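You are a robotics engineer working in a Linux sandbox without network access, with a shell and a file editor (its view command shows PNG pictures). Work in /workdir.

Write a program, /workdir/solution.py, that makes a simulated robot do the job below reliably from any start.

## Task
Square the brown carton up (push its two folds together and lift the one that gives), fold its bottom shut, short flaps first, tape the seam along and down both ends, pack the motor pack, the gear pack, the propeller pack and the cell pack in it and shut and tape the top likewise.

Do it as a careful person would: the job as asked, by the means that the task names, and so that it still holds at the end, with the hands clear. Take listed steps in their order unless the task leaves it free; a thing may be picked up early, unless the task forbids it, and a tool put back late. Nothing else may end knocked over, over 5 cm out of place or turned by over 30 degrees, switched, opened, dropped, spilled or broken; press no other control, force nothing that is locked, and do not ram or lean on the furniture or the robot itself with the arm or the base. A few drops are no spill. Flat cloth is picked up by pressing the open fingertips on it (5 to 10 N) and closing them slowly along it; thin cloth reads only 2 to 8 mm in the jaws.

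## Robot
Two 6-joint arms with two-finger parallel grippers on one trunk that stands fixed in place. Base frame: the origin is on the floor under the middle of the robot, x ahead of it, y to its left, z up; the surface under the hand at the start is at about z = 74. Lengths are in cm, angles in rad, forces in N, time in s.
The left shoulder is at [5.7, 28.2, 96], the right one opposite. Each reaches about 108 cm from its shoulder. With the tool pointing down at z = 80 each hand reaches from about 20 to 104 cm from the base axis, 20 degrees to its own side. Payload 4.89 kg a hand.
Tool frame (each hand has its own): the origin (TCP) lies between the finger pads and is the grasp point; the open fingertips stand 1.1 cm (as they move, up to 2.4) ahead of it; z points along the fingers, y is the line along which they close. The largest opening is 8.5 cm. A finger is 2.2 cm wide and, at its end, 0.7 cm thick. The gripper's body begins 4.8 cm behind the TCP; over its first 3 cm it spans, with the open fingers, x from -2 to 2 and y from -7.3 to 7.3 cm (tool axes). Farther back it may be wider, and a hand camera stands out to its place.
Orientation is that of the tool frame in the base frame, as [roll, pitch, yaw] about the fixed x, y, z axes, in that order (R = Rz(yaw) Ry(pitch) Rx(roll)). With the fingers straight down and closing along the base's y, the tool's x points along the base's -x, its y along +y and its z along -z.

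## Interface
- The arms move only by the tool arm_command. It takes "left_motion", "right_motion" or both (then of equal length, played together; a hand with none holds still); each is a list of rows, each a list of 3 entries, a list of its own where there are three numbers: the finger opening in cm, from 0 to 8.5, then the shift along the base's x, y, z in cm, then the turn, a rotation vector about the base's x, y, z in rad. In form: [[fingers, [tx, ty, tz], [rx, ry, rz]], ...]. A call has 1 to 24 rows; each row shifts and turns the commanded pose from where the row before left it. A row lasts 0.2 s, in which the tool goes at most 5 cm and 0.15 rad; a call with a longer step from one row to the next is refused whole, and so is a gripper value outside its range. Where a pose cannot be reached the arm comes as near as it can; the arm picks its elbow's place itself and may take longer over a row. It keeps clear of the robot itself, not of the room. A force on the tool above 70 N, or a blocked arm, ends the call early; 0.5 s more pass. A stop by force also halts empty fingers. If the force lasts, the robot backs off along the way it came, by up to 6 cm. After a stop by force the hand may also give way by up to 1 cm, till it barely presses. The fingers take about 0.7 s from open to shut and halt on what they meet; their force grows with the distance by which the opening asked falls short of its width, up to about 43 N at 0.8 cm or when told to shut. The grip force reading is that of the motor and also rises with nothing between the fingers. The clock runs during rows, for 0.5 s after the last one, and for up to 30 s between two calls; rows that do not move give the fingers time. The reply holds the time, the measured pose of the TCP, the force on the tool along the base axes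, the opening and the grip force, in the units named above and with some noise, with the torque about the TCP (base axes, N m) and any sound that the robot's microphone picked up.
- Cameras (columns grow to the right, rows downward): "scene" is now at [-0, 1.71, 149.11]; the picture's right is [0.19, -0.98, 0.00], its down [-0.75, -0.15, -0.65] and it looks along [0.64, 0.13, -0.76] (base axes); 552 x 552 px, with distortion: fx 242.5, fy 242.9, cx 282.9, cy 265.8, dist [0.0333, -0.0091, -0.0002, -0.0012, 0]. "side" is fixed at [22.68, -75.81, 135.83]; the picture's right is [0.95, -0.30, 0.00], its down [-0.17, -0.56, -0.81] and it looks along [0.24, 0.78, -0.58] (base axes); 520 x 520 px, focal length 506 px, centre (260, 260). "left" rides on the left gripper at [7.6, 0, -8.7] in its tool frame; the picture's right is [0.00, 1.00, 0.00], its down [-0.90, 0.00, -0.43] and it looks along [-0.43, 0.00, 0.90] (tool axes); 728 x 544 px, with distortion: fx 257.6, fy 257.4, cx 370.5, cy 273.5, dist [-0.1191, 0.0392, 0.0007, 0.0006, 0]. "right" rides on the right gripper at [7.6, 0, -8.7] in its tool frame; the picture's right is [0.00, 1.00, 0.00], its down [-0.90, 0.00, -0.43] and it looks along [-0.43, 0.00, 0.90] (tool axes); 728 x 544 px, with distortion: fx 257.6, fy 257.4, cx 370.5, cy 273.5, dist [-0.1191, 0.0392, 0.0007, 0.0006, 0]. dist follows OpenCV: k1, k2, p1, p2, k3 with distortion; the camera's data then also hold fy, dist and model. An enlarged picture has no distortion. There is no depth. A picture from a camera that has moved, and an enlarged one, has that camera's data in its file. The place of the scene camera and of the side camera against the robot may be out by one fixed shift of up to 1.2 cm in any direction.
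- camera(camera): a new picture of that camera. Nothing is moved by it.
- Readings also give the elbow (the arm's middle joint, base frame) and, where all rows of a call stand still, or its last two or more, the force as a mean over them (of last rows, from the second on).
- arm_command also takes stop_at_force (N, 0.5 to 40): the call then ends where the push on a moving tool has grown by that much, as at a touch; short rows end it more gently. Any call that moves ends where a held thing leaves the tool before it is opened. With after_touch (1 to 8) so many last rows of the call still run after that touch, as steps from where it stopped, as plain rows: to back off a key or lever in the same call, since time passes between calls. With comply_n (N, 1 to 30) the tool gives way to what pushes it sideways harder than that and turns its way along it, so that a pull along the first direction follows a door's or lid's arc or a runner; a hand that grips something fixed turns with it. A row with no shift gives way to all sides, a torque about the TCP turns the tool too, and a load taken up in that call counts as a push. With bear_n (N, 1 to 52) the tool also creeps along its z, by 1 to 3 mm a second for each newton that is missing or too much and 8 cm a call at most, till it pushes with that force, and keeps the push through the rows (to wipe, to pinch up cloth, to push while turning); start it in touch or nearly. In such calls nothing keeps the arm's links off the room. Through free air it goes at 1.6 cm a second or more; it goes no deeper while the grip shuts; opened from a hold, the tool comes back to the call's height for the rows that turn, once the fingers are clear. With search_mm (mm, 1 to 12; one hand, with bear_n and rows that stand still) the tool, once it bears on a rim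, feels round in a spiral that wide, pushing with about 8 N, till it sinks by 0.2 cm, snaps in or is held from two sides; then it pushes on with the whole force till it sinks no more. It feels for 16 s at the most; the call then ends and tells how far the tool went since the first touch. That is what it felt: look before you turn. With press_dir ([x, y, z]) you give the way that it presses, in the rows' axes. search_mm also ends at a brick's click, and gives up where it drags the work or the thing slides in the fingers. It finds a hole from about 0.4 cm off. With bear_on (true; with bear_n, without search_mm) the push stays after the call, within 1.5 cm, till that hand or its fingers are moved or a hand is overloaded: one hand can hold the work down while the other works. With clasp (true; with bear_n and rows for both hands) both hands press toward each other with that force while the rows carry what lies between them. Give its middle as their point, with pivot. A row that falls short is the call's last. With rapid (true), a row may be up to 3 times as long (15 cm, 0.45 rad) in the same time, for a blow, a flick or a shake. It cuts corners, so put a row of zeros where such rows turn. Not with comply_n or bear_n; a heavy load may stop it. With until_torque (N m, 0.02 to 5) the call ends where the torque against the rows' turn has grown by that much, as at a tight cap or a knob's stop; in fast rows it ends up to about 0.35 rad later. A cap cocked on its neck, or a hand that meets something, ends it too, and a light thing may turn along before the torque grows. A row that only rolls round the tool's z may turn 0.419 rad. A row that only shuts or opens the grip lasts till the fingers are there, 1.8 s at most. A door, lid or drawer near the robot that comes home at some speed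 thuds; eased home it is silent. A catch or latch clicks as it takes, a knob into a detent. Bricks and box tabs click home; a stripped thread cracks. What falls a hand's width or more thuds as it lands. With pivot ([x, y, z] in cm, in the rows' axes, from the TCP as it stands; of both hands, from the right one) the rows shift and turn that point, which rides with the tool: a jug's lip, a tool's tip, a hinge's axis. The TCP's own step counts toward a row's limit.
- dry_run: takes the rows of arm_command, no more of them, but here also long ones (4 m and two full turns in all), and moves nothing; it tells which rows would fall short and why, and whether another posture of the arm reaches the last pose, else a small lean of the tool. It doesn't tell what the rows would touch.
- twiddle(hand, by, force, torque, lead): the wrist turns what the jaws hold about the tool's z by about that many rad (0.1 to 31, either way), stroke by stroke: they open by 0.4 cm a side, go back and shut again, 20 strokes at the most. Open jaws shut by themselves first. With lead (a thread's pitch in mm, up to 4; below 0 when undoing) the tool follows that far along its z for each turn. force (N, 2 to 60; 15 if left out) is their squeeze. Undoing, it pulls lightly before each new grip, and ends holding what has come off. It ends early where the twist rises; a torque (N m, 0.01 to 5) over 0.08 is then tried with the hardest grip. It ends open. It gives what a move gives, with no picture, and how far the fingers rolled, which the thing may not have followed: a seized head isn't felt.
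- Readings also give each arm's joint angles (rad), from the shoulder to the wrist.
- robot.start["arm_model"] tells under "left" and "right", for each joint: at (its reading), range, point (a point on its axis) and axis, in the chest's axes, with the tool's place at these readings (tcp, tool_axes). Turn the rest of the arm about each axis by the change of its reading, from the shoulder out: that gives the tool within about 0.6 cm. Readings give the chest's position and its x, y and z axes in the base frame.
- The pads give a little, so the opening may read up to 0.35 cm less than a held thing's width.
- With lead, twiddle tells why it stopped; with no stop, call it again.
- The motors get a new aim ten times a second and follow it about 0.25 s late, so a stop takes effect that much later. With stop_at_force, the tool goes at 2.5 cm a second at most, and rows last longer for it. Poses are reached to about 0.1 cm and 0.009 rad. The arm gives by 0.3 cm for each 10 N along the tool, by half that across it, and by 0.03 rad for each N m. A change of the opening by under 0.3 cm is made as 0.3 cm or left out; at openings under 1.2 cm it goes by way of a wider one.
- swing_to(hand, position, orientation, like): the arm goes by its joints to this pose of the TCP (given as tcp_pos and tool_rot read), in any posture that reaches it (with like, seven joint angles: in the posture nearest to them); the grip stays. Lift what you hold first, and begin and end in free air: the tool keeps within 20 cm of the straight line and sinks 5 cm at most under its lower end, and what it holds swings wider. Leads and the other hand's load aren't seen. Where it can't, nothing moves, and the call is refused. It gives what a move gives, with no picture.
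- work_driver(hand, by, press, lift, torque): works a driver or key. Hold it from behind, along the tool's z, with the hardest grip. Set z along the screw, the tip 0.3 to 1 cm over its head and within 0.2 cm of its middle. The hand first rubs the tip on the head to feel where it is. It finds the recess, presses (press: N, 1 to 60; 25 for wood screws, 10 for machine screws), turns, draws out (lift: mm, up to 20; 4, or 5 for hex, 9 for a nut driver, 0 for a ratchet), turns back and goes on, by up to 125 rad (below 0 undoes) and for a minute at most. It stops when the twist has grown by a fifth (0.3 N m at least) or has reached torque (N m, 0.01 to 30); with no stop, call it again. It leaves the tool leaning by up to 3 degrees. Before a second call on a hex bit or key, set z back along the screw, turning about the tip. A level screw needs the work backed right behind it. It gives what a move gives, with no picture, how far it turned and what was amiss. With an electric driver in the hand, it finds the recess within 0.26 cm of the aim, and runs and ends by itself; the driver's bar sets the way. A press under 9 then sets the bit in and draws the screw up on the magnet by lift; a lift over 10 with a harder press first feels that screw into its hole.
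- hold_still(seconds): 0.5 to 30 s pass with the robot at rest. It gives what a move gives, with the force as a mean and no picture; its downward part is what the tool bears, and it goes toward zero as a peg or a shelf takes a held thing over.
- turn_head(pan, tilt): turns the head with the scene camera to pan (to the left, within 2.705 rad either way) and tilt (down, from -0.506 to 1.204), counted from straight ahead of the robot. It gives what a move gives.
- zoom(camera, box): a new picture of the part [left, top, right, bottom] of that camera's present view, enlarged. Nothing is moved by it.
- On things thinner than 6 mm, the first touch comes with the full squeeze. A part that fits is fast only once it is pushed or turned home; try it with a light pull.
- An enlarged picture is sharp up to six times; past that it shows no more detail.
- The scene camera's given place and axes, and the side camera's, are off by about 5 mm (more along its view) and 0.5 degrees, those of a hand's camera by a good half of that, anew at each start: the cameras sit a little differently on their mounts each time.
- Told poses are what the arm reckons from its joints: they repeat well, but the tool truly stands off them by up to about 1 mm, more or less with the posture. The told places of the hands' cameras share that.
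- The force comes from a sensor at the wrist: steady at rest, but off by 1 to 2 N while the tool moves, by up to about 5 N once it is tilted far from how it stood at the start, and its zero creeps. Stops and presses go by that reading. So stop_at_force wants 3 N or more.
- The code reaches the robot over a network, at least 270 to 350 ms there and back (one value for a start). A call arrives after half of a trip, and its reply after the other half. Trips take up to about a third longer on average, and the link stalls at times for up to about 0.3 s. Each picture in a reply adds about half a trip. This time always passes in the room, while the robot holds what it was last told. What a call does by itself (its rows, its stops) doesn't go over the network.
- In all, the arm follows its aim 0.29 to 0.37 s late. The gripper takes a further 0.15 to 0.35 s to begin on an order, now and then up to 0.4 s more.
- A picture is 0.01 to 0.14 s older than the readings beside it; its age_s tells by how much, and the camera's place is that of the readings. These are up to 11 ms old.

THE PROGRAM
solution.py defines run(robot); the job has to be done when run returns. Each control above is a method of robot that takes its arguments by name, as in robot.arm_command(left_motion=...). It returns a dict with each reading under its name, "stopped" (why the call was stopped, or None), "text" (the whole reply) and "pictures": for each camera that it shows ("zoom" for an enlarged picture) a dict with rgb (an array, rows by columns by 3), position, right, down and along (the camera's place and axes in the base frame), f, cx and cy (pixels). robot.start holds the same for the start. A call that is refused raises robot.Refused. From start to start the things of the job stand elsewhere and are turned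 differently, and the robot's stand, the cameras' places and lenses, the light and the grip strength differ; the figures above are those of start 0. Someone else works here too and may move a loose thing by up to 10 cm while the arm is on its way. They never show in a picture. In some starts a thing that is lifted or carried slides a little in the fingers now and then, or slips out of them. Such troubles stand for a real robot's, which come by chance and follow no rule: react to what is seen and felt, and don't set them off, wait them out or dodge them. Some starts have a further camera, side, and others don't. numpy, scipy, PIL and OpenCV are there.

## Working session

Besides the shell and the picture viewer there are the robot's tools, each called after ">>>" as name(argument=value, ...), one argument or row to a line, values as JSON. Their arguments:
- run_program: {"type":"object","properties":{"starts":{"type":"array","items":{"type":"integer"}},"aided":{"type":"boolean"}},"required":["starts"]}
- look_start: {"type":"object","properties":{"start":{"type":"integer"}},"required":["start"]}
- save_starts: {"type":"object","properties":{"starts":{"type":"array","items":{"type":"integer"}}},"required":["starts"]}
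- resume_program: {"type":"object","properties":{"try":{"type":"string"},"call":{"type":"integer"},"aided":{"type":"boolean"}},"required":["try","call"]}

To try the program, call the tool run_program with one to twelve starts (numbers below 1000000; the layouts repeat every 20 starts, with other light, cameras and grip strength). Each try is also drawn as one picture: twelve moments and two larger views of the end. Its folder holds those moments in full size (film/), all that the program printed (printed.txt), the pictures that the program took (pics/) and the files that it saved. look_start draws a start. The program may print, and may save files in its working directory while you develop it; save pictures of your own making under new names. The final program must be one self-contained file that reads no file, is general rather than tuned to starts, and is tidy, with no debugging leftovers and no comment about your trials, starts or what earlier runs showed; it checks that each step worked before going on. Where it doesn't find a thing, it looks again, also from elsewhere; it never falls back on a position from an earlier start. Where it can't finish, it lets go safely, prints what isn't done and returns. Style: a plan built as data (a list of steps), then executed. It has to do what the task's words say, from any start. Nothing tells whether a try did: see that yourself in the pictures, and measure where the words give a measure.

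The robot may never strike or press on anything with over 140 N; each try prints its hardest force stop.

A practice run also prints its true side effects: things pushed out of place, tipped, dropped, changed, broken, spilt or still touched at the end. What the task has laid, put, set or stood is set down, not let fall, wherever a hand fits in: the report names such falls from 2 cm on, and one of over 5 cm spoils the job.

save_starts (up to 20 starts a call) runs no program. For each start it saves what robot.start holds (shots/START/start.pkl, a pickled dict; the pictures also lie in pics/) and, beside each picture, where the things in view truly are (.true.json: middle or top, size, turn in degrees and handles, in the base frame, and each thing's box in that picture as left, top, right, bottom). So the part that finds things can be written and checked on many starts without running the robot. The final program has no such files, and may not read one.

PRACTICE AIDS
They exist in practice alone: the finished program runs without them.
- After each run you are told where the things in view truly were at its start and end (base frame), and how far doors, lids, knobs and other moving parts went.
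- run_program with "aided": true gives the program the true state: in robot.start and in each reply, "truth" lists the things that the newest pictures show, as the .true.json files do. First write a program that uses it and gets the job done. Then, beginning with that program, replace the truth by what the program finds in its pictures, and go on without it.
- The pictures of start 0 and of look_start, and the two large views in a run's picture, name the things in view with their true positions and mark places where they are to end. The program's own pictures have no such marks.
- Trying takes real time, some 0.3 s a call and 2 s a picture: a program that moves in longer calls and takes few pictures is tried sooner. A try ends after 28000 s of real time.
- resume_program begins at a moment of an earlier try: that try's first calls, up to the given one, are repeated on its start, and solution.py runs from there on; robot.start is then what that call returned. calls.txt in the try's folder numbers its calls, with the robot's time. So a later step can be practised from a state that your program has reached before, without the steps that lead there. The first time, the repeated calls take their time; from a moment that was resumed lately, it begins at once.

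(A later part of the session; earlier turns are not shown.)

View /workdir/pics/m.png

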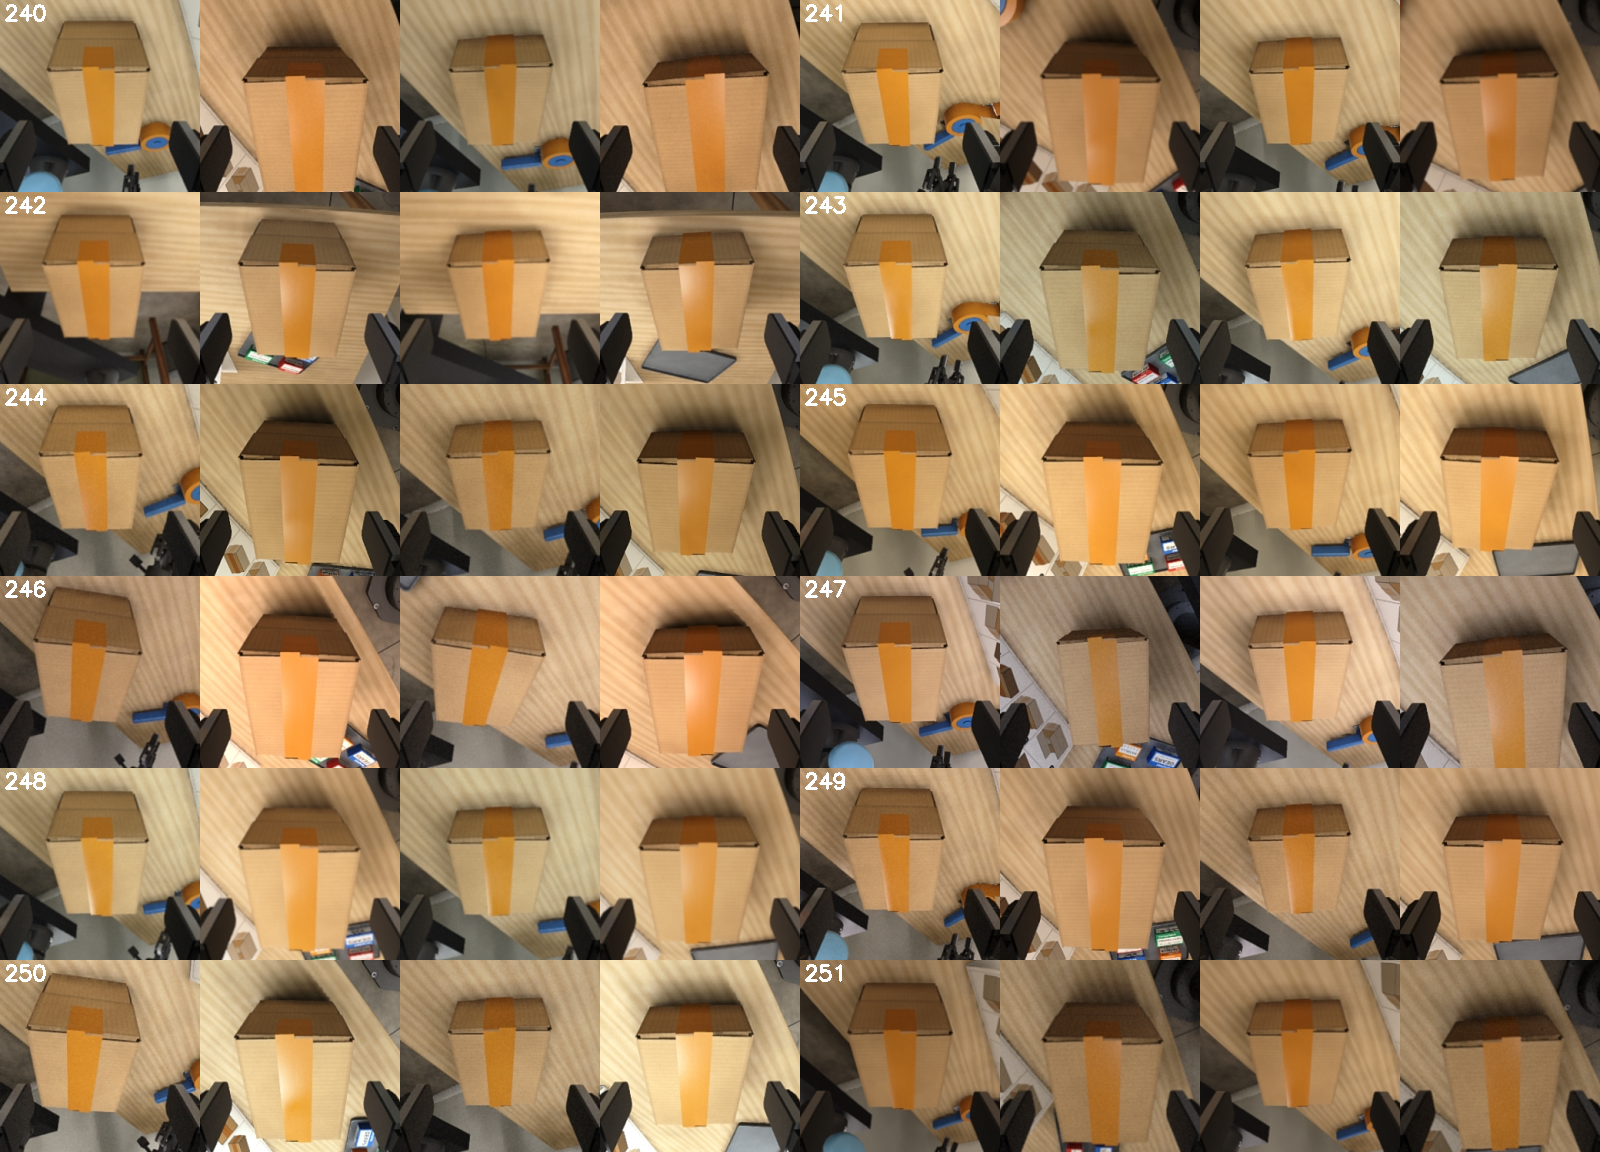

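```bash
cd /workdir && python3 - <<'E'
import cv2,numpy as np
def crop(f,box,s): 
    im=cv2.imread(f); l,t,r,b=box; return cv2.resize(im[t:b,l:r],None,fx=s,fy=s,interpolation=cv2.INTER_CUBIC)
def gain(im): return np.clip((im.astype(float)/255)**0.7*255,0,255).astype(np.uint8)
a=crop('runs/089_start249/pics/306_left.png',(220,130,520,430),1.2)
b=gain(crop('runs/089_start247/pics/170_right.png',(300,170,450,320),2.4))
c=gain(crop('runs/089_start247/pics/429_right.png',(280,190,480,390),1.8))
cv2.imwrite('pics/m2.png',np.hstack([a,b,c]))
E
```

```text
(no output)
```

View /workdir/pics/m2.png

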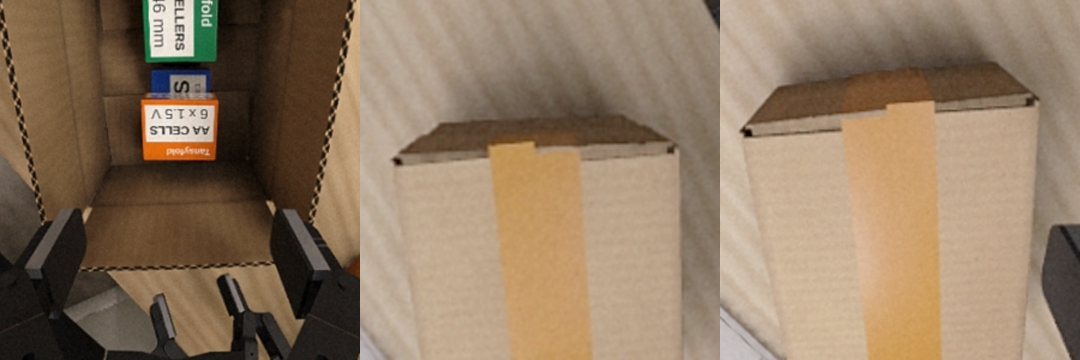

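>>> run_program(
  starts=[252,253,254,255,256,257,258,259,362,367,371,376],
)

```text
start 252: the program ran to its end; ended at 975 s after 389 calls; force stops 0; side effects: none; picture: runs/090_start252/film.png
truly, at the start (base frame, cm): brown carton middle [55.5, -28.3, 74.2], turned -111.0 degrees; motor pack middle [59.5, -0.8, 75.9], turned 92.0 degrees; brown carton inside top [51.8, -26.8, 81.8], turned -111.0 degrees; gear pack middle [68.5, -0.4, 75.7], turned 92.0 degrees; propeller pack middle [59.1, 11.2, 75.6], turned 92.0 degrees; cell pack middle [68.1, 11.6, 76.0], turned 92.0 degrees; brown carton back wall middle [50.1, -42.2, 75.1], turned to 178.0 degrees (shut 90.0, open 0.0); brown carton back bottom flap middle [42.3, -39.2, 75.1], turned to 0.0 degrees (shut 90.0, open 0.0); brown carton back top flap middle [57.9, -45.3, 75.1], turned to 0.0 degrees (shut 90.0, open 0.0); packing tray middle [63.8, 5.4, 74.7], turned 2.0 degrees; brown carton left wall middle [56.6, -25.5, 74.8], turned to 2.0 degrees (shut 90.0, open 0.0); brown carton front bottom flap middle [47.7, -25.2, 74.2], turned to 0.0 degrees (shut 90.0, open 0.0); brown carton front top flap middle [63.3, -31.3, 74.2], turned to 0.0 degrees (shut 90.0, open 0.0); brown carton left bottom flap middle [49.1, -22.6, 74.8], turned to 0.0 degrees (shut 90.0, open 0.0); brown carton left top flap middle [64.0, -28.3, 74.8], turned to 0.0 degrees (shut 90.0, open 0.0); blue tape gun middle [54.1, -65.2, 76.9], turned 4.0 degrees
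truly, at the end (base frame, cm): brown carton middle [56.3, -32.2, 78.7], turned -128.0 degrees; motor pack middle [52.7, -24.3, 76.2], turned 53.0 degrees; brown carton inside top [50.3, -27.4, 74.8], turned -128.0 degrees; gear pack middle [47.1, -31.4, 76.0], turned 52.0 degrees; propeller pack middle [52.8, -24.4, 78.9], turned 52.0 degrees; cell pack middle [46.9, -31.5, 78.9], turned 52.0 degrees; brown carton right top flap middle [45.8, -33.0, 82.9], turned to 90.0 degrees (shut 90.0, open 0.0); brown carton right wall middle [43.5, -36.1, 78.7], turned to 87.6 degrees (shut 90.0, open 0.0); brown carton front top flap middle [53.3, -29.8, 83.3], turned to 90.3 degrees (shut 90.0, open 0.0); brown carton back top flap middle [46.9, -25.5, 83.3], turned to 90.3 degrees (shut 90.0, open 0.0)
truly, parts that move: brown carton back wall turns from 90 (shut) to 0 (open) degrees: 178 at the start, 45 to 178 on the way, 92.4 at the end; brown carton back bottom flap turns from 90 (shut) to 0 (open) degrees: 0 at the start, -14.3 to 90.3 on the way, 90 at the end; brown carton back top flap turns from 90 (shut) to 0 (open) degrees: 0 at the start, 0 to 90.3 on the way, 90.3 at the end; brown carton left wall turns from 90 (shut) to 0 (open) degrees: 2 at the start, 2 to 135 on the way, 87.6 at the end; brown carton front bottom flap turns from 90 (shut) to 0 (open) degrees: 0 at the start, 0 to 90.3 on the way, 90 at the end; brown carton front top flap turns from 90 (shut) to 0 (open) degrees: 0 at the start, -15.4 to 90.3 on the way, 90.3 at the end; brown carton left bottom flap turns from 90 (shut) to 0 (open) degrees: 0 at the start, 0 to 94.3 on the way, 89.7 at the end; brown carton left top flap turns from 90 (shut) to 0 (open) degrees: 0 at the start, 0 to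 95.2 on the way, 90 at the end
Could not pack the propeller pack: the fingers did not close on the propeller pack.
Done.

start 253: the program ran to its end; ended at 1238 s after 479 calls; force stops 0; side effects: none; picture: runs/090_start253/film.png
truly, at the start (base frame, cm): brown carton middle [48.3, -24.2, 74.2], turned -89.0 degrees; motor pack middle [36.5, 12.5, 75.9], turned 27.0 degrees; brown carton inside top [44.3, -24.2, 81.8], turned -89.0 degrees; gear pack middle [40.6, 4.5, 75.7], turned 27.0 degrees; propeller pack middle [47.1, 18.0, 75.6], turned 27.0 degrees; cell pack middle [51.3, 10.1, 76.0], turned 27.0 degrees; brown carton back wall middle [48.4, -39.2, 75.1], turned to 178.0 degrees (shut 90.0, open 0.0); brown carton back bottom flap middle [40.0, -39.2, 75.1], turned to 0.0 degrees (shut 90.0, open 0.0); brown carton back top flap middle [56.8, -39.1, 75.1], turned to 0.0 degrees (shut 90.0, open 0.0); brown carton right top flap middle [56.4, -42.1, 74.4], turned to -0.0 degrees (shut 90.0, open 0.0); packing tray middle [43.9, 11.3, 74.7], turned -63.0 degrees; brown carton left wall middle [48.3, -21.2, 74.8], turned to 2.0 degrees (shut 90.0, open 0.0); brown carton front bottom flap middle [39.9, -24.2, 74.2], turned to 0.0 degrees (shut 90.0, open 0.0); brown carton front top flap middle [56.7, -24.1, 74.2], turned to 0.0 degrees (shut 90.0, open 0.0); blue tape gun middle [46.5, -55.8, 76.9], turned -18.0 degrees; brown carton left bottom flap middle [40.3, -21.2, 74.8], turned to 0.0 degrees (shut 90.0, open 0.0)
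truly, at the end (base frame, cm): brown carton middle [51.6, -26.7, 78.7], turned -121.0 degrees; motor pack middle [47.3, -19.5, 76.2], turned 59.0 degrees; brown carton inside top [45.0, -22.8, 74.8], turned -121.0 degrees; gear pack middle [42.5, -27.6, 76.0], turned 58.0 degrees; propeller pack middle [47.1, -19.6, 78.9], turned 59.0 degrees; cell pack middle [42.4, -27.6, 78.9], turned 58.0 degrees; brown carton right top flap middle [41.2, -28.9, 82.9], turned to 90.0 degrees (shut 90.0, open 0.0); brown carton right wall middle [39.4, -32.2, 78.7], turned to 87.7 degrees (shut 90.0, open 0.0); brown carton front top flap middle [48.3, -24.7, 83.3], turned to 90.1 degrees (shut 90.0, open 0.0); blue tape gun middle [46.0, -55.7, 76.9], turned -18.0 degrees
truly, parts that move: brown carton back wall turns from 90 (shut) to 0 (open) degrees: 178 at the start, 45 to 178 on the way, 92.3 at the end; brown carton back bottom flap turns from 90 (shut) to 0 (open) degrees: 0 at the start, -13.5 to 90.3 on the way, 90 at the end; brown carton back top flap turns from 90 (shut) to 0 (open) degrees: 0 at the start, 0 to 90.3 on the way, 90.3 at the end; brown carton right top flap turns from 90 (shut) to 0 (open) degrees: -0 at the start, -0 to 93.5 on the way, 90 at the end; brown carton left wall turns from 90 (shut) to 0 (open) degrees: 2 at the start, 2 to 135 on the way, 87.7 at the end; brown carton front bottom flap turns from 90 (shut) to 0 (open) degrees: 0 at the start, 0 to 90.3 on the way, 90 at the end; brown carton front top flap turns from 90 (shut) to 0 (open) degrees: 0 at the start, -16.2 to 90.3 on the way, 90.1 at the end; brown carton left bottom flap turns from 90 (shut) to 0 (open) degrees: 0 at the start, 0 to 90.2 on the way, 89.7 at the end
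Could not tape the bottom: the tape was not cut.
Could not take the tape gun for the bottom: there is no room to take the tape gun where it lies.
Could not take the tape gun for the bottom: what the right hand held has slipped out.
Done.

start 254: the program ran to its end; ended at 910 s after 361 calls; force stops 0; side effects: none; picture: runs/090_start254/film.png
truly, at the start (base frame, cm): brown carton middle [46.3, -21.2, 74.2], turned -83.0 degrees; motor pack middle [54.5, 1.5, 75.9], turned 136.0 degrees; brown carton inside top [42.4, -21.7, 81.8], turned -83.0 degrees; gear pack middle [60.7, 8.0, 75.7], turned 136.0 degrees; propeller pack middle [45.9, 9.9, 75.6], turned 136.0 degrees; cell pack middle [52.1, 16.4, 76.0], turned 136.0 degrees; brown carton back wall middle [48.2, -36.1, 75.1], turned to 178.0 degrees (shut 90.0, open 0.0); packing tray middle [53.3, 9.0, 74.7], turned 46.0 degrees; brown carton back top flap middle [56.5, -35.1, 75.1], turned to 0.0 degrees (shut 90.0, open 0.0); blue tape gun middle [51.5, -61.3, 76.9], turned -1.0 degrees; brown carton back bottom flap middle [39.9, -37.1, 75.1], turned to 0.0 degrees (shut 90.0, open 0.0); brown carton front top flap middle [54.6, -20.2, 74.2], turned to 0.0 degrees (shut 90.0, open 0.0); brown carton left top flap middle [53.9, -17.3, 74.8], turned to 0.0 degrees (shut 90.0, open 0.0); brown carton left wall middle [45.9, -18.2, 74.8], turned to 2.0 degrees (shut 90.0, open 0.0); brown carton front bottom flap middle [38.0, -22.3, 74.2], turned to 0.0 degrees (shut 90.0, open 0.0); brown carton left bottom flap middle [38.0, -19.2, 74.8], turned to 0.0 degrees (shut 90.0, open 0.0)
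truly, at the end (base frame, cm): brown carton middle [57.4, -30.7, 78.7], turned -125.0 degrees; motor pack middle [53.7, -23.0, 76.2], turned -126.0 degrees; brown carton inside top [51.1, -26.3, 74.8], turned -125.0 degrees; gear pack middle [48.1, -30.6, 76.0], turned 55.0 degrees; propeller pack middle [53.5, -23.1, 78.9], turned -125.0 degrees; cell pack middle [47.9, -30.9, 78.9], turned 142.0 degrees; brown carton right top flap middle [46.8, -32.0, 82.9], turned to 89.9 degrees (shut 90.0, open 0.0); brown carton right wall middle [44.7, -35.2, 78.7], turned to 87.6 degrees (shut 90.0, open 0.0); brown carton front top flap middle [54.3, -28.5, 83.3], turned to 90.2 degrees (shut 90.0, open 0.0); brown carton back top flap middle [47.6, -24.5, 83.3], turned to 90.3 degrees (shut 90.0, open 0.0)
truly, parts that move: brown carton back wall turns from 90 (shut) to 0 (open) degrees: 178 at the start, 45 to 178 on the way, 92.4 at the end; brown carton back top flap turns from 90 (shut) to 0 (open) degrees: 0 at the start, 0 to 90.3 on the way, 90.3 at the end; brown carton back bottom flap turns from 90 (shut) to 0 (open) degrees: 0 at the start, -14.4 to 90.3 on the way, 90 at the end; brown carton front top flap turns from 90 (shut) to 0 (open) degrees: 0 at the start, -16.3 to 90.3 on the way, 90.2 at the end; brown carton left top flap turns from 90 (shut) to 0 (open) degrees: 0 at the start, 0 to 95 on the way, 89.9 at the end; brown carton left wall turns from 90 (shut) to 0 (open) degrees: 2 at the start, 2 to 135 on the way, 87.6 at the end; brown carton front bottom flap turns from 90 (shut) to 0 (open) degrees: 0 at the start, 0 to 90.3 on the way, 90 at the end; brown carton left bottom flap turns from 90 (shut) to 0 (open) degrees: 0 at the start, 0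 to 95.1 on the way, 89.7 at the end
Done.

start 255: the program ran to its end; ended at 889 s after 373 calls; force stops 0; side effects: none; picture: runs/090_start255/film.png
truly, at the start (base frame, cm): brown carton middle [48.0, -20.9, 74.2], turned -84.0 degrees; motor pack middle [59.1, 2.8, 75.9], turned 171.0 degrees; brown carton inside top [44.0, -21.3, 81.8], turned -84.0 degrees; gear pack middle [60.5, 11.6, 75.7], turned 171.0 degrees; propeller pack middle [47.2, 4.7, 75.6], turned 171.0 degrees; cell pack middle [48.7, 13.6, 76.0], turned 171.0 degrees; packing tray middle [53.9, 8.2, 74.7], turned 81.0 degrees; brown carton back top flap middle [58.0, -34.8, 75.1], turned to 0.0 degrees (shut 90.0, open 0.0); brown carton back wall middle [49.6, -35.8, 75.1], turned to 178.0 degrees (shut 90.0, open 0.0); brown carton right wall middle [50.0, -38.8, 74.4], turned to 2.0 degrees (shut 90.0, open 0.0); blue tape gun middle [65.7, -60.6, 76.9], turned -12.0 degrees; brown carton right bottom flap middle [42.0, -39.6, 74.4], turned to -0.0 degrees (shut 90.0, open 0.0); brown carton back bottom flap middle [41.3, -36.7, 75.1], turned to 0.0 degrees (shut 90.0, open 0.0); brown carton front top flap middle [56.3, -19.9, 74.2], turned to 0.0 degrees (shut 90.0, open 0.0); brown carton left top flap middle [55.6, -17.0, 74.8], turned to 0.0 degrees (shut 90.0, open 0.0); brown carton left wall middle [47.6, -17.9, 74.8], turned to 2.0 degrees (shut 90.0, open 0.0)
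truly, at the end (base frame, cm): brown carton middle [58.6, -28.1, 78.7], turned -123.0 degrees; motor pack middle [54.3, -20.4, 76.2], turned -123.0 degrees; brown carton inside top [52.2, -23.9, 74.8], turned -123.0 degrees; gear pack middle [49.3, -28.1, 76.0], turned 58.0 degrees; propeller pack middle [54.4, -20.4, 78.9], turned -123.0 degrees; cell pack middle [49.3, -28.2, 78.9], turned 147.0 degrees; brown carton right top flap middle [48.1, -29.8, 82.9], turned to 90.0 degrees (shut 90.0, open 0.0); brown carton right wall middle [46.2, -33.0, 78.7], turned to 87.5 degrees (shut 90.0, open 0.0)
truly, parts that move: brown carton back top flap turns from 90 (shut) to 0 (open) degrees: 0 at the start, 0 to 90.3 on the way, 90.3 at the end; brown carton back wall turns from 90 (shut) to 0 (open) degrees: 178 at the start, 45 to 178 on the way, 92.5 at the end; brown carton right wall turns from 90 (shut) to 0 (open) degrees: 2 at the start, 2 to 135 on the way, 87.5 at the end; brown carton right bottom flap turns from 90 (shut) to 0 (open) degrees: -0 at the start, -0 to 93.7 on the way, 89.7 at the end; brown carton back bottom flap turns from 90 (shut) to 0 (open) degrees: 0 at the start, -13.7 to 90.3 on the way, 90 at the end; brown carton front top flap turns from 90 (shut) to 0 (open) degrees: 0 at the start, -15.5 to 90.3 on the way, 90.3 at the end; brown carton left top flap turns from 90 (shut) to 0 (open) degrees: 0 at the start, 0 to 94.4 on the way, 90 at the end; brown carton left wall turns from 90 (shut) to 0 (open) degrees: 2 at the start, 2 to 135 on the way, 87.5 at the end
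Done.

start 256: the program ran to its end; ended at 918 s after 368 calls; force stops 0; side effects: none; picture: runs/090_start256/film.png
truly, at the start (base frame, cm): brown carton middle [50.1, -10.4, 74.2], turned -66.0 degrees; motor pack middle [54.6, 15.0, 75.9], turned 159.0 degrees; brown carton inside top [46.5, -12.0, 81.8], turned -66.0 degrees; gear pack middle [57.9, 23.4, 75.7], turned 159.0 degrees; propeller pack middle [43.4, 19.4, 75.6], turned 159.0 degrees; cell pack middle [46.7, 27.8, 76.0], turned 159.0 degrees; brown carton back wall middle [56.2, -24.1, 75.1], turned to 178.0 degrees (shut 90.0, open 0.0); brown carton back bottom flap middle [48.5, -27.5, 75.1], turned to 0.0 degrees (shut 90.0, open 0.0); brown carton back top flap middle [63.8, -20.7, 75.1], turned to 0.0 degrees (shut 90.0, open 0.0); blue tape gun middle [61.1, -45.1, 76.9], turned -2.0 degrees; brown carton front bottom flap middle [42.4, -13.8, 74.2], turned to 0.0 degrees (shut 90.0, open 0.0); brown carton left wall middle [48.9, -7.6, 74.8], turned to 2.0 degrees (shut 90.0, open 0.0); brown carton front top flap middle [57.8, -7.0, 74.2], turned to 0.0 degrees (shut 90.0, open 0.0); brown carton left bottom flap middle [41.6, -10.9, 74.8], turned to 0.0 degrees (shut 90.0, open 0.0); brown carton left top flap middle [56.2, -4.4, 74.8], turned to 0.0 degrees (shut 90.0, open 0.0); packing tray middle [50.6, 21.4, 74.7], turned 69.0 degrees
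truly, at the end (base frame, cm): brown carton middle [59.5, -21.9, 78.7], turned -123.0 degrees; motor pack middle [55.2, -14.6, 76.2], turned -123.0 degrees; brown carton inside top [53.0, -17.7, 74.8], turned -123.0 degrees; gear pack middle [50.3, -22.3, 76.0], turned 56.0 degrees; propeller pack middle [55.3, -14.5, 78.9], turned -123.0 degrees; cell pack middle [50.1, -22.4, 78.9], turned 146.0 degrees
truly, parts that move: brown carton back wall turns from 90 (shut) to 0 (open) degrees: 178 at the start, 45 to 178 on the way, 92.5 at the end; brown carton back bottom flap turns from 90 (shut) to 0 (open) degrees: 0 at the start, -14.1 to 90.3 on the way, 90 at the end; brown carton back top flap turns from 90 (shut) to 0 (open) degrees: 0 at the start, 0 to 90.2 on the way, 90.2 at the end; brown carton front bottom flap turns from 90 (shut) to 0 (open) degrees: 0 at the start, 0 to 90.3 on the way, 90 at the end; brown carton left wall turns from 90 (shut) to 0 (open) degrees: 2 at the start, 2 to 135 on the way, 87.5 at the end; brown carton front top flap turns from 90 (shut) to 0 (open) degrees: 0 at the start, -15.8 to 90.3 on the way, 90.2 at the end; brown carton left bottom flap turns from 90 (shut) to 0 (open) degrees: 0 at the start, 0 to 96 on the way, 89.7 at the end; brown carton left top flap turns from 90 (shut) to 0 (open) degrees: 0 at the start, 0 to 98.1 on the way, 89.9 at the end
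Done.

start 257: the program ran to its end; ended at 886 s after 364 calls; force stops 0; side effects: none; picture: runs/090_start257/film.png
truly, at the start (base frame, cm): brown carton middle [50.5, -20.0, 74.2], turned -90.0 degrees; motor pack middle [67.3, 20.5, 75.9], turned -78.0 degrees; brown carton inside top [46.5, -20.0, 81.8], turned -90.0 degrees; gear pack middle [58.5, 18.6, 75.7], turned -78.0 degrees; propeller pack middle [69.9, 8.8, 75.6], turned -78.0 degrees; cell pack middle [61.1, 6.9, 76.0], turned -78.0 degrees; brown carton back top flap middle [58.9, -35.0, 75.1], turned to 0.0 degrees (shut 90.0, open 0.0); brown carton right top flap middle [58.5, -38.0, 74.4], turned to -0.0 degrees (shut 90.0, open 0.0); carton leaflet middle [80.5, -27.5, 87.3], turned -90.0 degrees; brown carton back wall middle [50.5, -35.0, 75.1], turned to 178.0 degrees (shut 90.0, open 0.0); brown carton right wall middle [50.5, -38.0, 74.4], turned to 2.0 degrees (shut 90.0, open 0.0); blue tape gun middle [55.6, -59.5, 76.9], turned 0.0 degrees; packing tray middle [64.2, 13.7, 74.7], turned -168.0 degrees; brown carton right bottom flap middle [42.5, -38.0, 74.4], turned to -0.0 degrees (shut 90.0, open 0.0); brown carton back bottom flap middle [42.1, -35.0, 75.1], turned to 0.0 degrees (shut 90.0, open 0.0); brown carton front top flap middle [58.9, -20.0, 74.2], turned to 0.0 degrees (shut 90.0, open 0.0)
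truly, at the end (base frame, cm): brown carton middle [56.7, -25.4, 78.7], turned -119.0 degrees; motor pack middle [51.8, -18.3, 76.2], turned -118.0 degrees; brown carton inside top [50.0, -21.7, 74.8], turned -119.0 degrees; gear pack middle [47.6, -26.4, 76.0], turned -119.0 degrees; propeller pack middle [52.1, -18.2, 78.9], turned -119.0 degrees; cell pack middle [47.5, -26.4, 78.9], turned -118.0 degrees; brown carton right top flap middle [46.4, -27.9, 82.9], turned to 90.0 degrees (shut 90.0, open 0.0); brown carton right wall middle [44.7, -31.4, 78.7], turned to 87.5 degrees (shut 90.0, open 0.0)
truly, parts that move: brown carton back top flap turns from 90 (shut) to 0 (open) degrees: 0 at the start, 0 to 90.3 on the way, 90.3 at the end; brown carton right top flap turns from 90 (shut) to 0 (open) degrees: -0 at the start, -0.2 to 95.3 on the way, 90 at the end; brown carton back wall turns from 90 (shut) to 0 (open) degrees: 178 at the start, 45 to 178 on the way, 92.5 at the end; brown carton right wall turns from 90 (shut) to 0 (open) degrees: 2 at the start, 2 to 135 on the way, 87.5 at the end; brown carton right bottom flap turns from 90 (shut) to 0 (open) degrees: -0 at the start, -0 to 95.7 on the way, 89.7 at the end; brown carton back bottom flap turns from 90 (shut) to 0 (open) degrees: 0 at the start, -13.4 to 90.3 on the way, 90 at the end; brown carton front top flap turns from 90 (shut) to 0 (open) degrees: 0 at the start, -15.3 to 90.3 on the way, 90.2 at the end; brown carton left wall turns from 90 (shut) to 0 (open) degrees: 2 at the start, 2 to 135 on the way, 87.5 at the end
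Done.

start 258: the program ran to its end; ended at 838 s after 345 calls; force stops 0; side effects: none; picture: runs/090_start258/film.png
truly, at the start (base frame, cm): brown carton middle [45.6, -17.7, 74.2], turned -88.0 degrees; motor pack middle [50.7, 3.8, 75.9], turned 170.0 degrees; brown carton inside top [41.6, -17.9, 81.8], turned -88.0 degrees; gear pack middle [52.3, 12.7, 75.7], turned 170.0 degrees; propeller pack middle [38.9, 5.9, 75.6], turned 170.0 degrees; cell pack middle [40.4, 14.7, 76.0], turned 170.0 degrees; carton leaflet middle [71.9, -24.2, 87.3], turned -89.0 degrees; brown carton back top flap middle [54.5, -32.4, 75.1], turned to 0.0 degrees (shut 90.0, open 0.0); packing tray middle [45.6, 9.3, 74.7], turned 80.0 degrees; brown carton back wall middle [46.1, -32.7, 75.1], turned to 178.0 degrees (shut 90.0, open 0.0); brown carton front top flap middle [53.9, -17.4, 74.2], turned to 0.0 degrees (shut 90.0, open 0.0); brown carton left top flap middle [53.4, -14.4, 74.8], turned to 0.0 degrees (shut 90.0, open 0.0); brown carton back bottom flap middle [37.7, -33.0, 75.1], turned to 0.0 degrees (shut 90.0, open 0.0); brown carton left wall middle [45.5, -14.7, 74.8], turned to 2.0 degrees (shut 90.0, open 0.0); brown carton front bottom flap middle [37.2, -18.0, 74.2], turned to 0.0 degrees (shut 90.0, open 0.0); brown carton left bottom flap middle [37.5, -15.0, 74.8], turned to 0.0 degrees (shut 90.0, open 0.0)
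truly, at the end (base frame, cm): brown carton middle [50.6, -25.7, 78.7], turned -120.0 degrees; motor pack middle [46.0, -18.2, 76.2], turned -120.0 degrees; brown carton inside top [44.0, -21.9, 74.8], turned -120.0 degrees; gear pack middle [41.3, -26.6, 76.0], turned 61.0 degrees; propeller pack middle [46.0, -18.3, 78.9], turned -120.0 degrees; cell pack middle [41.4, -26.6, 78.9], turned 150.0 degrees; brown carton right top flap middle [40.3, -28.1, 82.9], turned to 89.9 degrees (shut 90.0, open 0.0); brown carton right wall middle [38.5, -31.5, 78.7], turned to 87.5 degrees (shut 90.0, open 0.0); brown carton front top flap middle [47.3, -23.8, 83.3], turned to 90.3 degrees (shut 90.0, open 0.0)
truly, parts that move: brown carton back top flap turns from 90 (shut) to 0 (open) degrees: 0 at the start, 0 to 90.3 on the way, 90.3 at the end; brown carton back wall turns from 90 (shut) to 0 (open) degrees: 178 at the start, 45 to 178 on the way, 92.5 at the end; brown carton front top flap turns from 90 (shut) to 0 (open) degrees: 0 at the start, -15.6 to 90.3 on the way, 90.3 at the end; brown carton left top flap turns from 90 (shut) to 0 (open) degrees: 0 at the start, 0 to 92.4 on the way, 89.9 at the end; brown carton back bottom flap turns from 90 (shut) to 0 (open) degrees: 0 at the start, -13.1 to 90.3 on the way, 90 at the end; brown carton left wall turns from 90 (shut) to 0 (open) degrees: 2 at the start, 2 to 135 on the way, 87.5 at the end; brown carton front bottom flap turns from 90 (shut) to 0 (open) degrees: 0 at the start, 0 to 90.3 on the way, 90 at the end; brown carton left bottom flap turns from 90 (shut) to 0 (open) degrees: 0 at the start, 0 to 91 on the way, 89.7 at the end
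Done.

start 259: the program ran to its end; ended at 927 s after 381 calls; force stops 0; side effects: none; picture: runs/090_start259/film.png
truly, at the start (base frame, cm): brown carton middle [53.2, -9.6, 74.2], turned -72.0 degrees; motor pack middle [59.4, 26.5, 75.9], turned -117.0 degrees; brown carton inside top [49.4, -10.8, 81.8], turned -72.0 degrees; gear pack middle [51.4, 30.6, 75.7], turned -117.0 degrees; propeller pack middle [54.0, 15.8, 75.6], turned -117.0 degrees; cell pack middle [45.9, 19.9, 76.0], turned -117.0 degrees; brown carton back top flap middle [65.7, -21.4, 75.1], turned to 0.0 degrees (shut 90.0, open 0.0); brown carton back wall middle [57.7, -23.9, 75.1], turned to 178.0 degrees (shut 90.0, open 0.0); brown carton back bottom flap middle [49.7, -26.5, 75.1], turned to 0.0 degrees (shut 90.0, open 0.0); packing tray middle [52.7, 23.2, 74.7], turned 153.0 degrees; brown carton front top flap middle [61.2, -7.1, 74.2], turned to 0.0 degrees (shut 90.0, open 0.0); blue tape gun middle [51.5, -48.0, 76.9], turned -14.0 degrees; brown carton left top flap middle [59.9, -4.4, 74.8], turned to 0.0 degrees (shut 90.0, open 0.0); brown carton left wall middle [52.3, -6.8, 74.8], turned to 2.0 degrees (shut 90.0, open 0.0); brown carton front bottom flap middle [45.2, -12.2, 74.2], turned to 0.0 degrees (shut 90.0, open 0.0); carton leaflet middle [84.2, -2.7, 87.3], turned -94.0 degrees
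truly, at the end (base frame, cm): brown carton middle [56.7, -21.0, 78.7], turned -119.0 degrees; motor pack middle [51.9, -13.7, 76.2], turned -119.0 degrees; brown carton inside top [50.0, -17.3, 74.8], turned -119.0 degrees; gear pack middle [47.7, -21.0, 76.0], turned -119.0 degrees; propeller pack middle [52.1, -14.0, 78.9], turned -118.0 degrees; cell pack middle [47.5, -21.9, 78.9], turned -117.0 degrees; brown carton right top flap middle [46.4, -23.5, 82.9], turned to 90.0 degrees (shut 90.0, open 0.0)
truly, parts that move: brown carton back top flap turns from 90 (shut) to 0 (open) degrees: 0 at the start, 0 to 90.3 on the way, 90.3 at the end; brown carton back wall turns from 90 (shut) to 0 (open) degrees: 178 at the start, 45 to 178 on the way, 92.4 at the end; brown carton back bottom flap turns from 90 (shut) to 0 (open) degrees: 0 at the start, -13.4 to 90.3 on the way, 90 at the end; brown carton front top flap turns from 90 (shut) to 0 (open) degrees: 0 at the start, -16.1 to 90.3 on the way, 90.3 at the end; brown carton left top flap turns from 90 (shut) to 0 (open) degrees: 0 at the start, 0 to 95.3 on the way, 90 at the end; brown carton left wall turns from 90 (shut) to 0 (open) degrees: 2 at the start, 2 to 135 on the way, 87.6 at the end; brown carton front bottom flap turns from 90 (shut) to 0 (open) degrees: 0 at the start, 0 to 90.3 on the way, 90 at the end; brown carton left bottom flap turns from 90 (shut) to 0 (open) degrees: 0 at the start, 0 to 90.9 on the way, 89.7 at the end
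Could not take the tape gun for the bottom: what the right hand held has slipped out.
Done.

start 362: the program ran to its end; ended at 1254 s after 468 calls; force stops 0; side effects: none; picture: runs/090_start362/film.png
truly, at the start (base frame, cm): brown carton middle [75.4, -16.2, 74.2], turned -12.0 degrees; motor pack middle [63.2, 15.7, 75.9], turned -77.0 degrees; brown carton inside top [74.5, -20.1, 81.8], turned -12.0 degrees; gear pack middle [54.5, 13.6, 75.7], turned -77.0 degrees; propeller pack middle [66.0, 4.0, 75.6], turned -77.0 degrees; cell pack middle [57.2, 2.0, 76.0], turned -77.0 degrees; packing tray middle [60.2, 8.8, 74.7], turned -167.0 degrees; brown carton left bottom flap middle [70.7, -23.4, 74.8], turned to 0.0 degrees (shut 90.0, open 0.0); brown carton front bottom flap middle [73.6, -24.4, 74.2], turned to 0.0 degrees (shut 90.0, open 0.0); brown carton left wall middle [72.4, -15.6, 74.8], turned to 2.0 degrees (shut 90.0, open 0.0); brown carton left top flap middle [74.1, -7.8, 74.8], turned to 0.0 degrees (shut 90.0, open 0.0); brown carton back bottom flap middle [88.3, -27.6, 75.1], turned to 0.0 degrees (shut 90.0, open 0.0); brown carton front top flap middle [77.1, -8.0, 74.2], turned to 0.0 degrees (shut 90.0, open 0.0)
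truly, at the end (base frame, cm): brown carton middle [86.1, -23.3, 78.7], turned -154.0 degrees; motor pack middle [86.6, -14.7, 76.2], turned -154.0 degrees; brown carton inside top [82.8, -16.4, 74.8], turned -154.0 degrees; gear pack middle [77.9, -18.7, 76.0], turned -156.0 degrees; propeller pack middle [86.5, -14.9, 78.9], turned -155.0 degrees; cell pack middle [77.8, -19.0, 78.9], turned -157.0 degrees
truly, parts that move: brown carton left bottom flap turns from 90 (shut) to 0 (open) degrees: 0 at the start, 0 to 90 on the way, 89.7 at the end; brown carton front bottom flap turns from 90 (shut) to 0 (open) degrees: 0 at the start, 0 to 90.3 on the way, 90 at the end; brown carton left wall turns from 90 (shut) to 0 (open) degrees: 2 at the start, 2 to 135 on the way, 87.6 at the end; brown carton left top flap turns from 90 (shut) to 0 (open) degrees: 0 at the start, 0 to 92.5 on the way, 90 at the end; brown carton back bottom flap turns from 90 (shut) to 0 (open) degrees: 0 at the start, -12.8 to 90.3 on the way, 90 at the end; brown carton front top flap turns from 90 (shut) to 0 (open) degrees: 0 at the start, -14.6 to 90.3 on the way, 90.2 at the end; brown carton back top flap turns from 90 (shut) to 0 (open) degrees: 0 at the start, 0 to 90.3 on the way, 90.3 at the end; brown carton back wall turns from 90 (shut) to 0 (open) degrees: 178 at the start, 45 to 178 on the way, 92.4 at the end
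Done.

start 367: the program ran to its end; ended at 1219 s after 406 calls; force stops 5, the hardest at 85 N; side effects: none; picture: runs/090_start367/film.png
truly, at the start (base frame, cm): brown carton middle [40.5, -20.0, 74.2], turned -90.0 degrees; motor pack middle [50.4, 18.6, 75.9], turned -54.0 degrees; brown carton inside top [36.5, -20.0, 81.8], turned -90.0 degrees; gear pack middle [43.0, 13.3, 75.7], turned -54.0 degrees; propeller pack middle [57.4, 8.9, 75.6], turned -54.0 degrees; cell pack middle [50.0, 3.6, 76.0], turned -54.0 degrees; carton leaflet middle [70.5, -27.5, 87.3], turned -90.0 degrees; brown carton back top flap middle [48.9, -35.0, 75.1], turned to 0.0 degrees (shut 90.0, open 0.0); brown carton front top flap middle [48.9, -20.0, 74.2], turned to 0.0 degrees (shut 90.0, open 0.0); packing tray middle [50.2, 11.1, 74.7], turned -144.0 degrees; brown carton left top flap middle [48.5, -17.0, 74.8], turned to 0.0 degrees (shut 90.0, open 0.0); brown carton back wall middle [40.5, -35.0, 75.1], turned to 178.0 degrees (shut 90.0, open 0.0); blue tape gun middle [45.6, -59.5, 76.9], turned 0.0 degrees; brown carton left wall middle [40.5, -17.0, 74.8], turned to 2.0 degrees (shut 90.0, open 0.0); brown carton back bottom flap middle [32.1, -35.0, 75.1], turned to 0.0 degrees (shut 90.0, open 0.0); brown carton front bottom flap middle [32.1, -20.0, 74.2], turned to 0.0 degrees (shut 90.0, open 0.0)
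truly, at the end (base frame, cm): brown carton middle [48.2, -24.1, 78.7], turned -117.0 degrees; motor pack middle [43.2, -17.0, 76.2], turned -116.0 degrees; brown carton inside top [41.3, -20.7, 74.8], turned -117.0 degrees; gear pack middle [38.9, -25.6, 76.0], turned -117.0 degrees; propeller pack middle [43.2, -16.8, 78.9], turned -116.0 degrees; cell pack middle [39.1, -25.4, 78.9], turned -117.0 degrees; brown carton back top flap middle [36.9, -19.2, 85.6], turned to 52.7 degrees (shut 90.0, open 0.0); brown carton left top flap middle [44.4, -14.9, 83.0], turned to 88.7 degrees (shut 90.0, open 0.0); brown carton back wall middle [34.2, -17.8, 78.7], turned to 92.5 degrees (shut 90.0, open 0.0); brown carton left wall middle [46.0, -11.4, 78.7], turned to 87.5 degrees (shut 90.0, open 0.0); brown carton front top flap middle [45.5, -22.8, 85.6], turned to 52.7 degrees (shut 90.0, open 0.0); brown carton right top flap middle [38.0, -27.0, 83.0], turned to 88.7 degrees (shut 90.0, open 0.0); brown carton back bottom flap middle [37.6, -19.5, 74.2], turned to 90.0 degrees (shut 90.0, open 0.0); brown carton left bottom flap middle [44.4, -14.9, 74.5], turned to 89.7 degrees (shut 90.0, open 0.0); brown carton front bottom flap middle [44.8, -22.4, 74.2], turned to 90.0 degrees (shut 90.0, open 0.0); packing tray middle [50.2, 11.1, 74.7], turned -144.0 degrees
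truly, parts that move: brown carton back top flap turns from 90 (shut) to 0 (open) degrees: 0 at the start, 0 to 90.3 on the way, 52.7 at the end; brown carton front top flap turns from 90 (shut) to 0 (open) degrees: 0 at the start, -15.6 to 90.3 on the way, 52.7 at the end; brown carton left top flap turns from 90 (shut) to 0 (open) degrees: 0 at the start, 0 to 92.5 on the way, 88.7 at the end; brown carton back wall turns from 90 (shut) to 0 (open) degrees: 178 at the start, 45 to 178 on the way, 92.5 at the end; brown carton left wall turns from 90 (shut) to 0 (open) degrees: 2 at the start, 2 to 135 on the way, 87.5 at the end; brown carton back bottom flap turns from 90 (shut) to 0 (open) degrees: 0 at the start, -13.7 to 90.3 on the way, 90 at the end; brown carton front bottom flap turns from 90 (shut) to 0 (open) degrees: 0 at the start, 0 to 90.3 on the way, 90 at the end; brown carton left bottom flap turns from 90 (shut) to 0 (open) degrees: 0 at the start, 0 to 90.1 on the way, 89.7 at the end
Could not tape the top: what the right hand held has slipped out.
Could not have the tape gun at hand while holding the top: the right hand fell short of its way.
Could not have the tape gun at hand for the top: a move was stopped in row 4 (right hand): the force on the tool passed its limit at 70 N (the readings are from after the stop); the commanded pose is now the measured one.
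Could not have the tape gun at hand for the top: a move was stopped in row 4 (right hand): the force on the tool passed its limit at 85 N (the readings are from after the stop); the commanded pose is now the measured one.
Could not have the tape gun at hand for the top: a move was stopped in row 3 (right hand): the force on the tool passed its limit at 75 N (the readings are from after the stop); the commanded pose is now the measured one.
Could not have the tape gun at hand for the top: a move was stopped in row 3 (right hand): the force on the tool passed its limit at 70 N (the readings are from after the stop); the commanded pose is now the measured one.
Could not have the tape gun at hand for the top: a move was stopped in row 3 (right hand): the force on the tool passed its limit at 75 N (the readings are from after the stop); the commanded pose is now the measured one.
Not done: have the tape gun at hand for the top; fold the top's short flaps; fold the top's long flaps; have the tape gun at hand while holding the top; see where the top's seam lies; take the tape gun for the top; tape the top; put the tape gun back after the top; check the top's tape; slide the tray back if it was moved; take the hands clear.

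start 371: the program ran to its end; ended at 933 s after 382 calls; force stops 0; side effects: none; picture: runs/090_start371/film.png
truly, at the start (base frame, cm): brown carton middle [52.7, -28.2, 74.2], turned -90.0 degrees; motor pack middle [71.9, 9.3, 75.9], turned -117.0 degrees; brown carton inside top [48.8, -28.2, 81.8], turned -90.0 degrees; gear pack middle [63.9, 13.4, 75.7], turned -117.0 degrees; propeller pack middle [66.5, -1.4, 75.6], turned -117.0 degrees; cell pack middle [58.5, 2.7, 76.0], turned -117.0 degrees; carton leaflet middle [75.8, -32.9, 87.3], turned -88.0 degrees; packing tray middle [65.2, 6.0, 74.7], turned 153.0 degrees; brown carton back top flap middle [61.2, -43.1, 75.1], turned to 0.0 degrees (shut 90.0, open 0.0); brown carton back wall middle [52.8, -43.2, 75.1], turned to 178.0 degrees (shut 90.0, open 0.0); brown carton front top flap middle [61.1, -28.1, 74.2], turned to 0.0 degrees (shut 90.0, open 0.0); brown carton left top flap middle [60.7, -25.1, 74.8], turned to 0.0 degrees (shut 90.0, open 0.0); brown carton left wall middle [52.7, -25.2, 74.8], turned to 2.0 degrees (shut 90.0, open 0.0); brown carton back bottom flap middle [44.5, -43.3, 75.1], turned to 0.0 degrees (shut 90.0, open 0.0); blue tape gun middle [53.1, -64.8, 76.9], turned 11.0 degrees; brown carton front bottom flap middle [44.4, -28.3, 74.2], turned to 0.0 degrees (shut 90.0, open 0.0)
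truly, at the end (base frame, cm): brown carton middle [55.4, -27.9, 78.7], turned -119.0 degrees; motor pack middle [50.6, -20.6, 76.2], turned -29.0 degrees; brown carton inside top [48.7, -24.2, 74.8], turned -119.0 degrees; gear pack middle [46.3, -28.6, 76.0], turned -119.0 degrees; propeller pack middle [50.8, -20.4, 78.9], turned -119.0 degrees; cell pack middle [46.4, -28.6, 78.9], turned -119.0 degrees; brown carton right top flap middle [45.1, -30.4, 82.9], turned to 89.9 degrees (shut 90.0, open 0.0); brown carton right wall middle [43.3, -33.8, 78.7], turned to 87.6 degrees (shut 90.0, open 0.0); brown carton front top flap middle [52.0, -26.1, 83.3], turned to 90.2 degrees (shut 90.0, open 0.0); brown carton back top flap middle [45.0, -22.9, 83.3], turned to 90.2 degrees (shut 90.0, open 0.0)
truly, parts that move: brown carton back top flap turns from 90 (shut) to 0 (open) degrees: 0 at the start, 0 to 90.2 on the way, 90.2 at the end; brown carton back wall turns from 90 (shut) to 0 (open) degrees: 178 at the start, 45 to 178 on the way, 92.4 at the end; brown carton front top flap turns from 90 (shut) to 0 (open) degrees: 0 at the start, -14.6 to 90.3 on the way, 90.2 at the end; brown carton left top flap turns from 90 (shut) to 0 (open) degrees: 0 at the start, 0 to 93.6 on the way, 89.9 at the end; brown carton left wall turns from 90 (shut) to 0 (open) degrees: 2 at the start, 2 to 135 on the way, 87.6 at the end; brown carton back bottom flap turns from 90 (shut) to 0 (open) degrees: 0 at the start, -12.9 to 90.3 on the way, 90 at the end; brown carton front bottom flap turns from 90 (shut) to 0 (open) degrees: 0 at the start, 0 to 90.3 on the way, 90 at the end; brown carton left bottom flap turns from 90 (shut) to 0 (open) degrees: 0 at the start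, 0 to 91.4 on the way, 89.7 at the end
Could not pack the motor pack: the fingers met something on their way to the motor pack.
Done.

start 376: the program ran to its end; ended at 859 s after 358 calls; force stops 0; side effects: none; picture: runs/090_start376/film.png
truly, at the start (base frame, cm): brown carton middle [50.1, -10.4, 74.2], turned -66.0 degrees; motor pack middle [54.6, 15.0, 75.9], turned 159.0 degrees; brown carton inside top [46.5, -12.0, 81.8], turned -66.0 degrees; gear pack middle [57.9, 23.4, 75.7], turned 159.0 degrees; propeller pack middle [43.4, 19.4, 75.6], turned 159.0 degrees; cell pack middle [46.7, 27.8, 76.0], turned 159.0 degrees; brown carton back top flap middle [63.8, -20.7, 75.1], turned to 0.0 degrees (shut 90.0, open 0.0); brown carton back wall middle [56.2, -24.1, 75.1], turned to 178.0 degrees (shut 90.0, open 0.0); packing tray middle [50.6, 21.4, 74.7], turned 69.0 degrees; brown carton back bottom flap middle [48.5, -27.5, 75.1], turned to 0.0 degrees (shut 90.0, open 0.0); brown carton right bottom flap middle [50.1, -30.1, 74.4], turned to -0.0 degrees (shut 90.0, open 0.0); blue tape gun middle [61.1, -45.1, 76.9], turned -2.0 degrees; brown carton front top flap middle [57.8, -7.0, 74.2], turned to 0.0 degrees (shut 90.0, open 0.0); brown carton left top flap middle [56.2, -4.4, 74.8], turned to 0.0 degrees (shut 90.0, open 0.0); brown carton left wall middle [48.9, -7.6, 74.8], turned to 2.0 degrees (shut 90.0, open 0.0); carton leaflet middle [88.5, -1.4, 87.3], turned -100.0 degrees
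truly, at the end (base frame, cm): brown carton middle [58.5, -22.6, 78.7], turned -121.0 degrees; motor pack middle [53.9, -15.1, 76.2], turned -120.0 degrees; brown carton inside top [51.9, -18.7, 74.8], turned -121.0 degrees; gear pack middle [49.2, -23.2, 76.0], turned 60.0 degrees; propeller pack middle [53.9, -15.2, 78.9], turned -120.0 degrees; cell pack middle [49.2, -23.2, 78.9], turned 59.0 degrees; brown carton right top flap middle [48.0, -24.7, 82.9], turned to 90.0 degrees (shut 90.0, open 0.0)
truly, parts that move: brown carton back top flap turns from 90 (shut) to 0 (open) degrees: 0 at the start, 0 to 90.3 on the way, 90.3 at the end; brown carton back wall turns from 90 (shut) to 0 (open) degrees: 178 at the start, 45.3 to 178 on the way, 92.5 at the end; brown carton back bottom flap turns from 90 (shut) to 0 (open) degrees: 0 at the start, -13.3 to 90.3 on the way, 90 at the end; brown carton right bottom flap turns from 90 (shut) to 0 (open) degrees: -0 at the start, -0 to 92.3 on the way, 89.7 at the end; brown carton front top flap turns from 90 (shut) to 0 (open) degrees: 0 at the start, -16 to 90.3 on the way, 90.3 at the end; brown carton left top flap turns from 90 (shut) to 0 (open) degrees: 0 at the start, 0 to 93.3 on the way, 90 at the end; brown carton left wall turns from 90 (shut) to 0 (open) degrees: 2 at the start, 2 to 134.7 on the way, 87.5 at the end; brown carton left bottom flap turns from 90 (shut) to 0 (open) degrees: 0 at the start, 0 to 90.5 on the way, 89.7 at the end
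Done.
```

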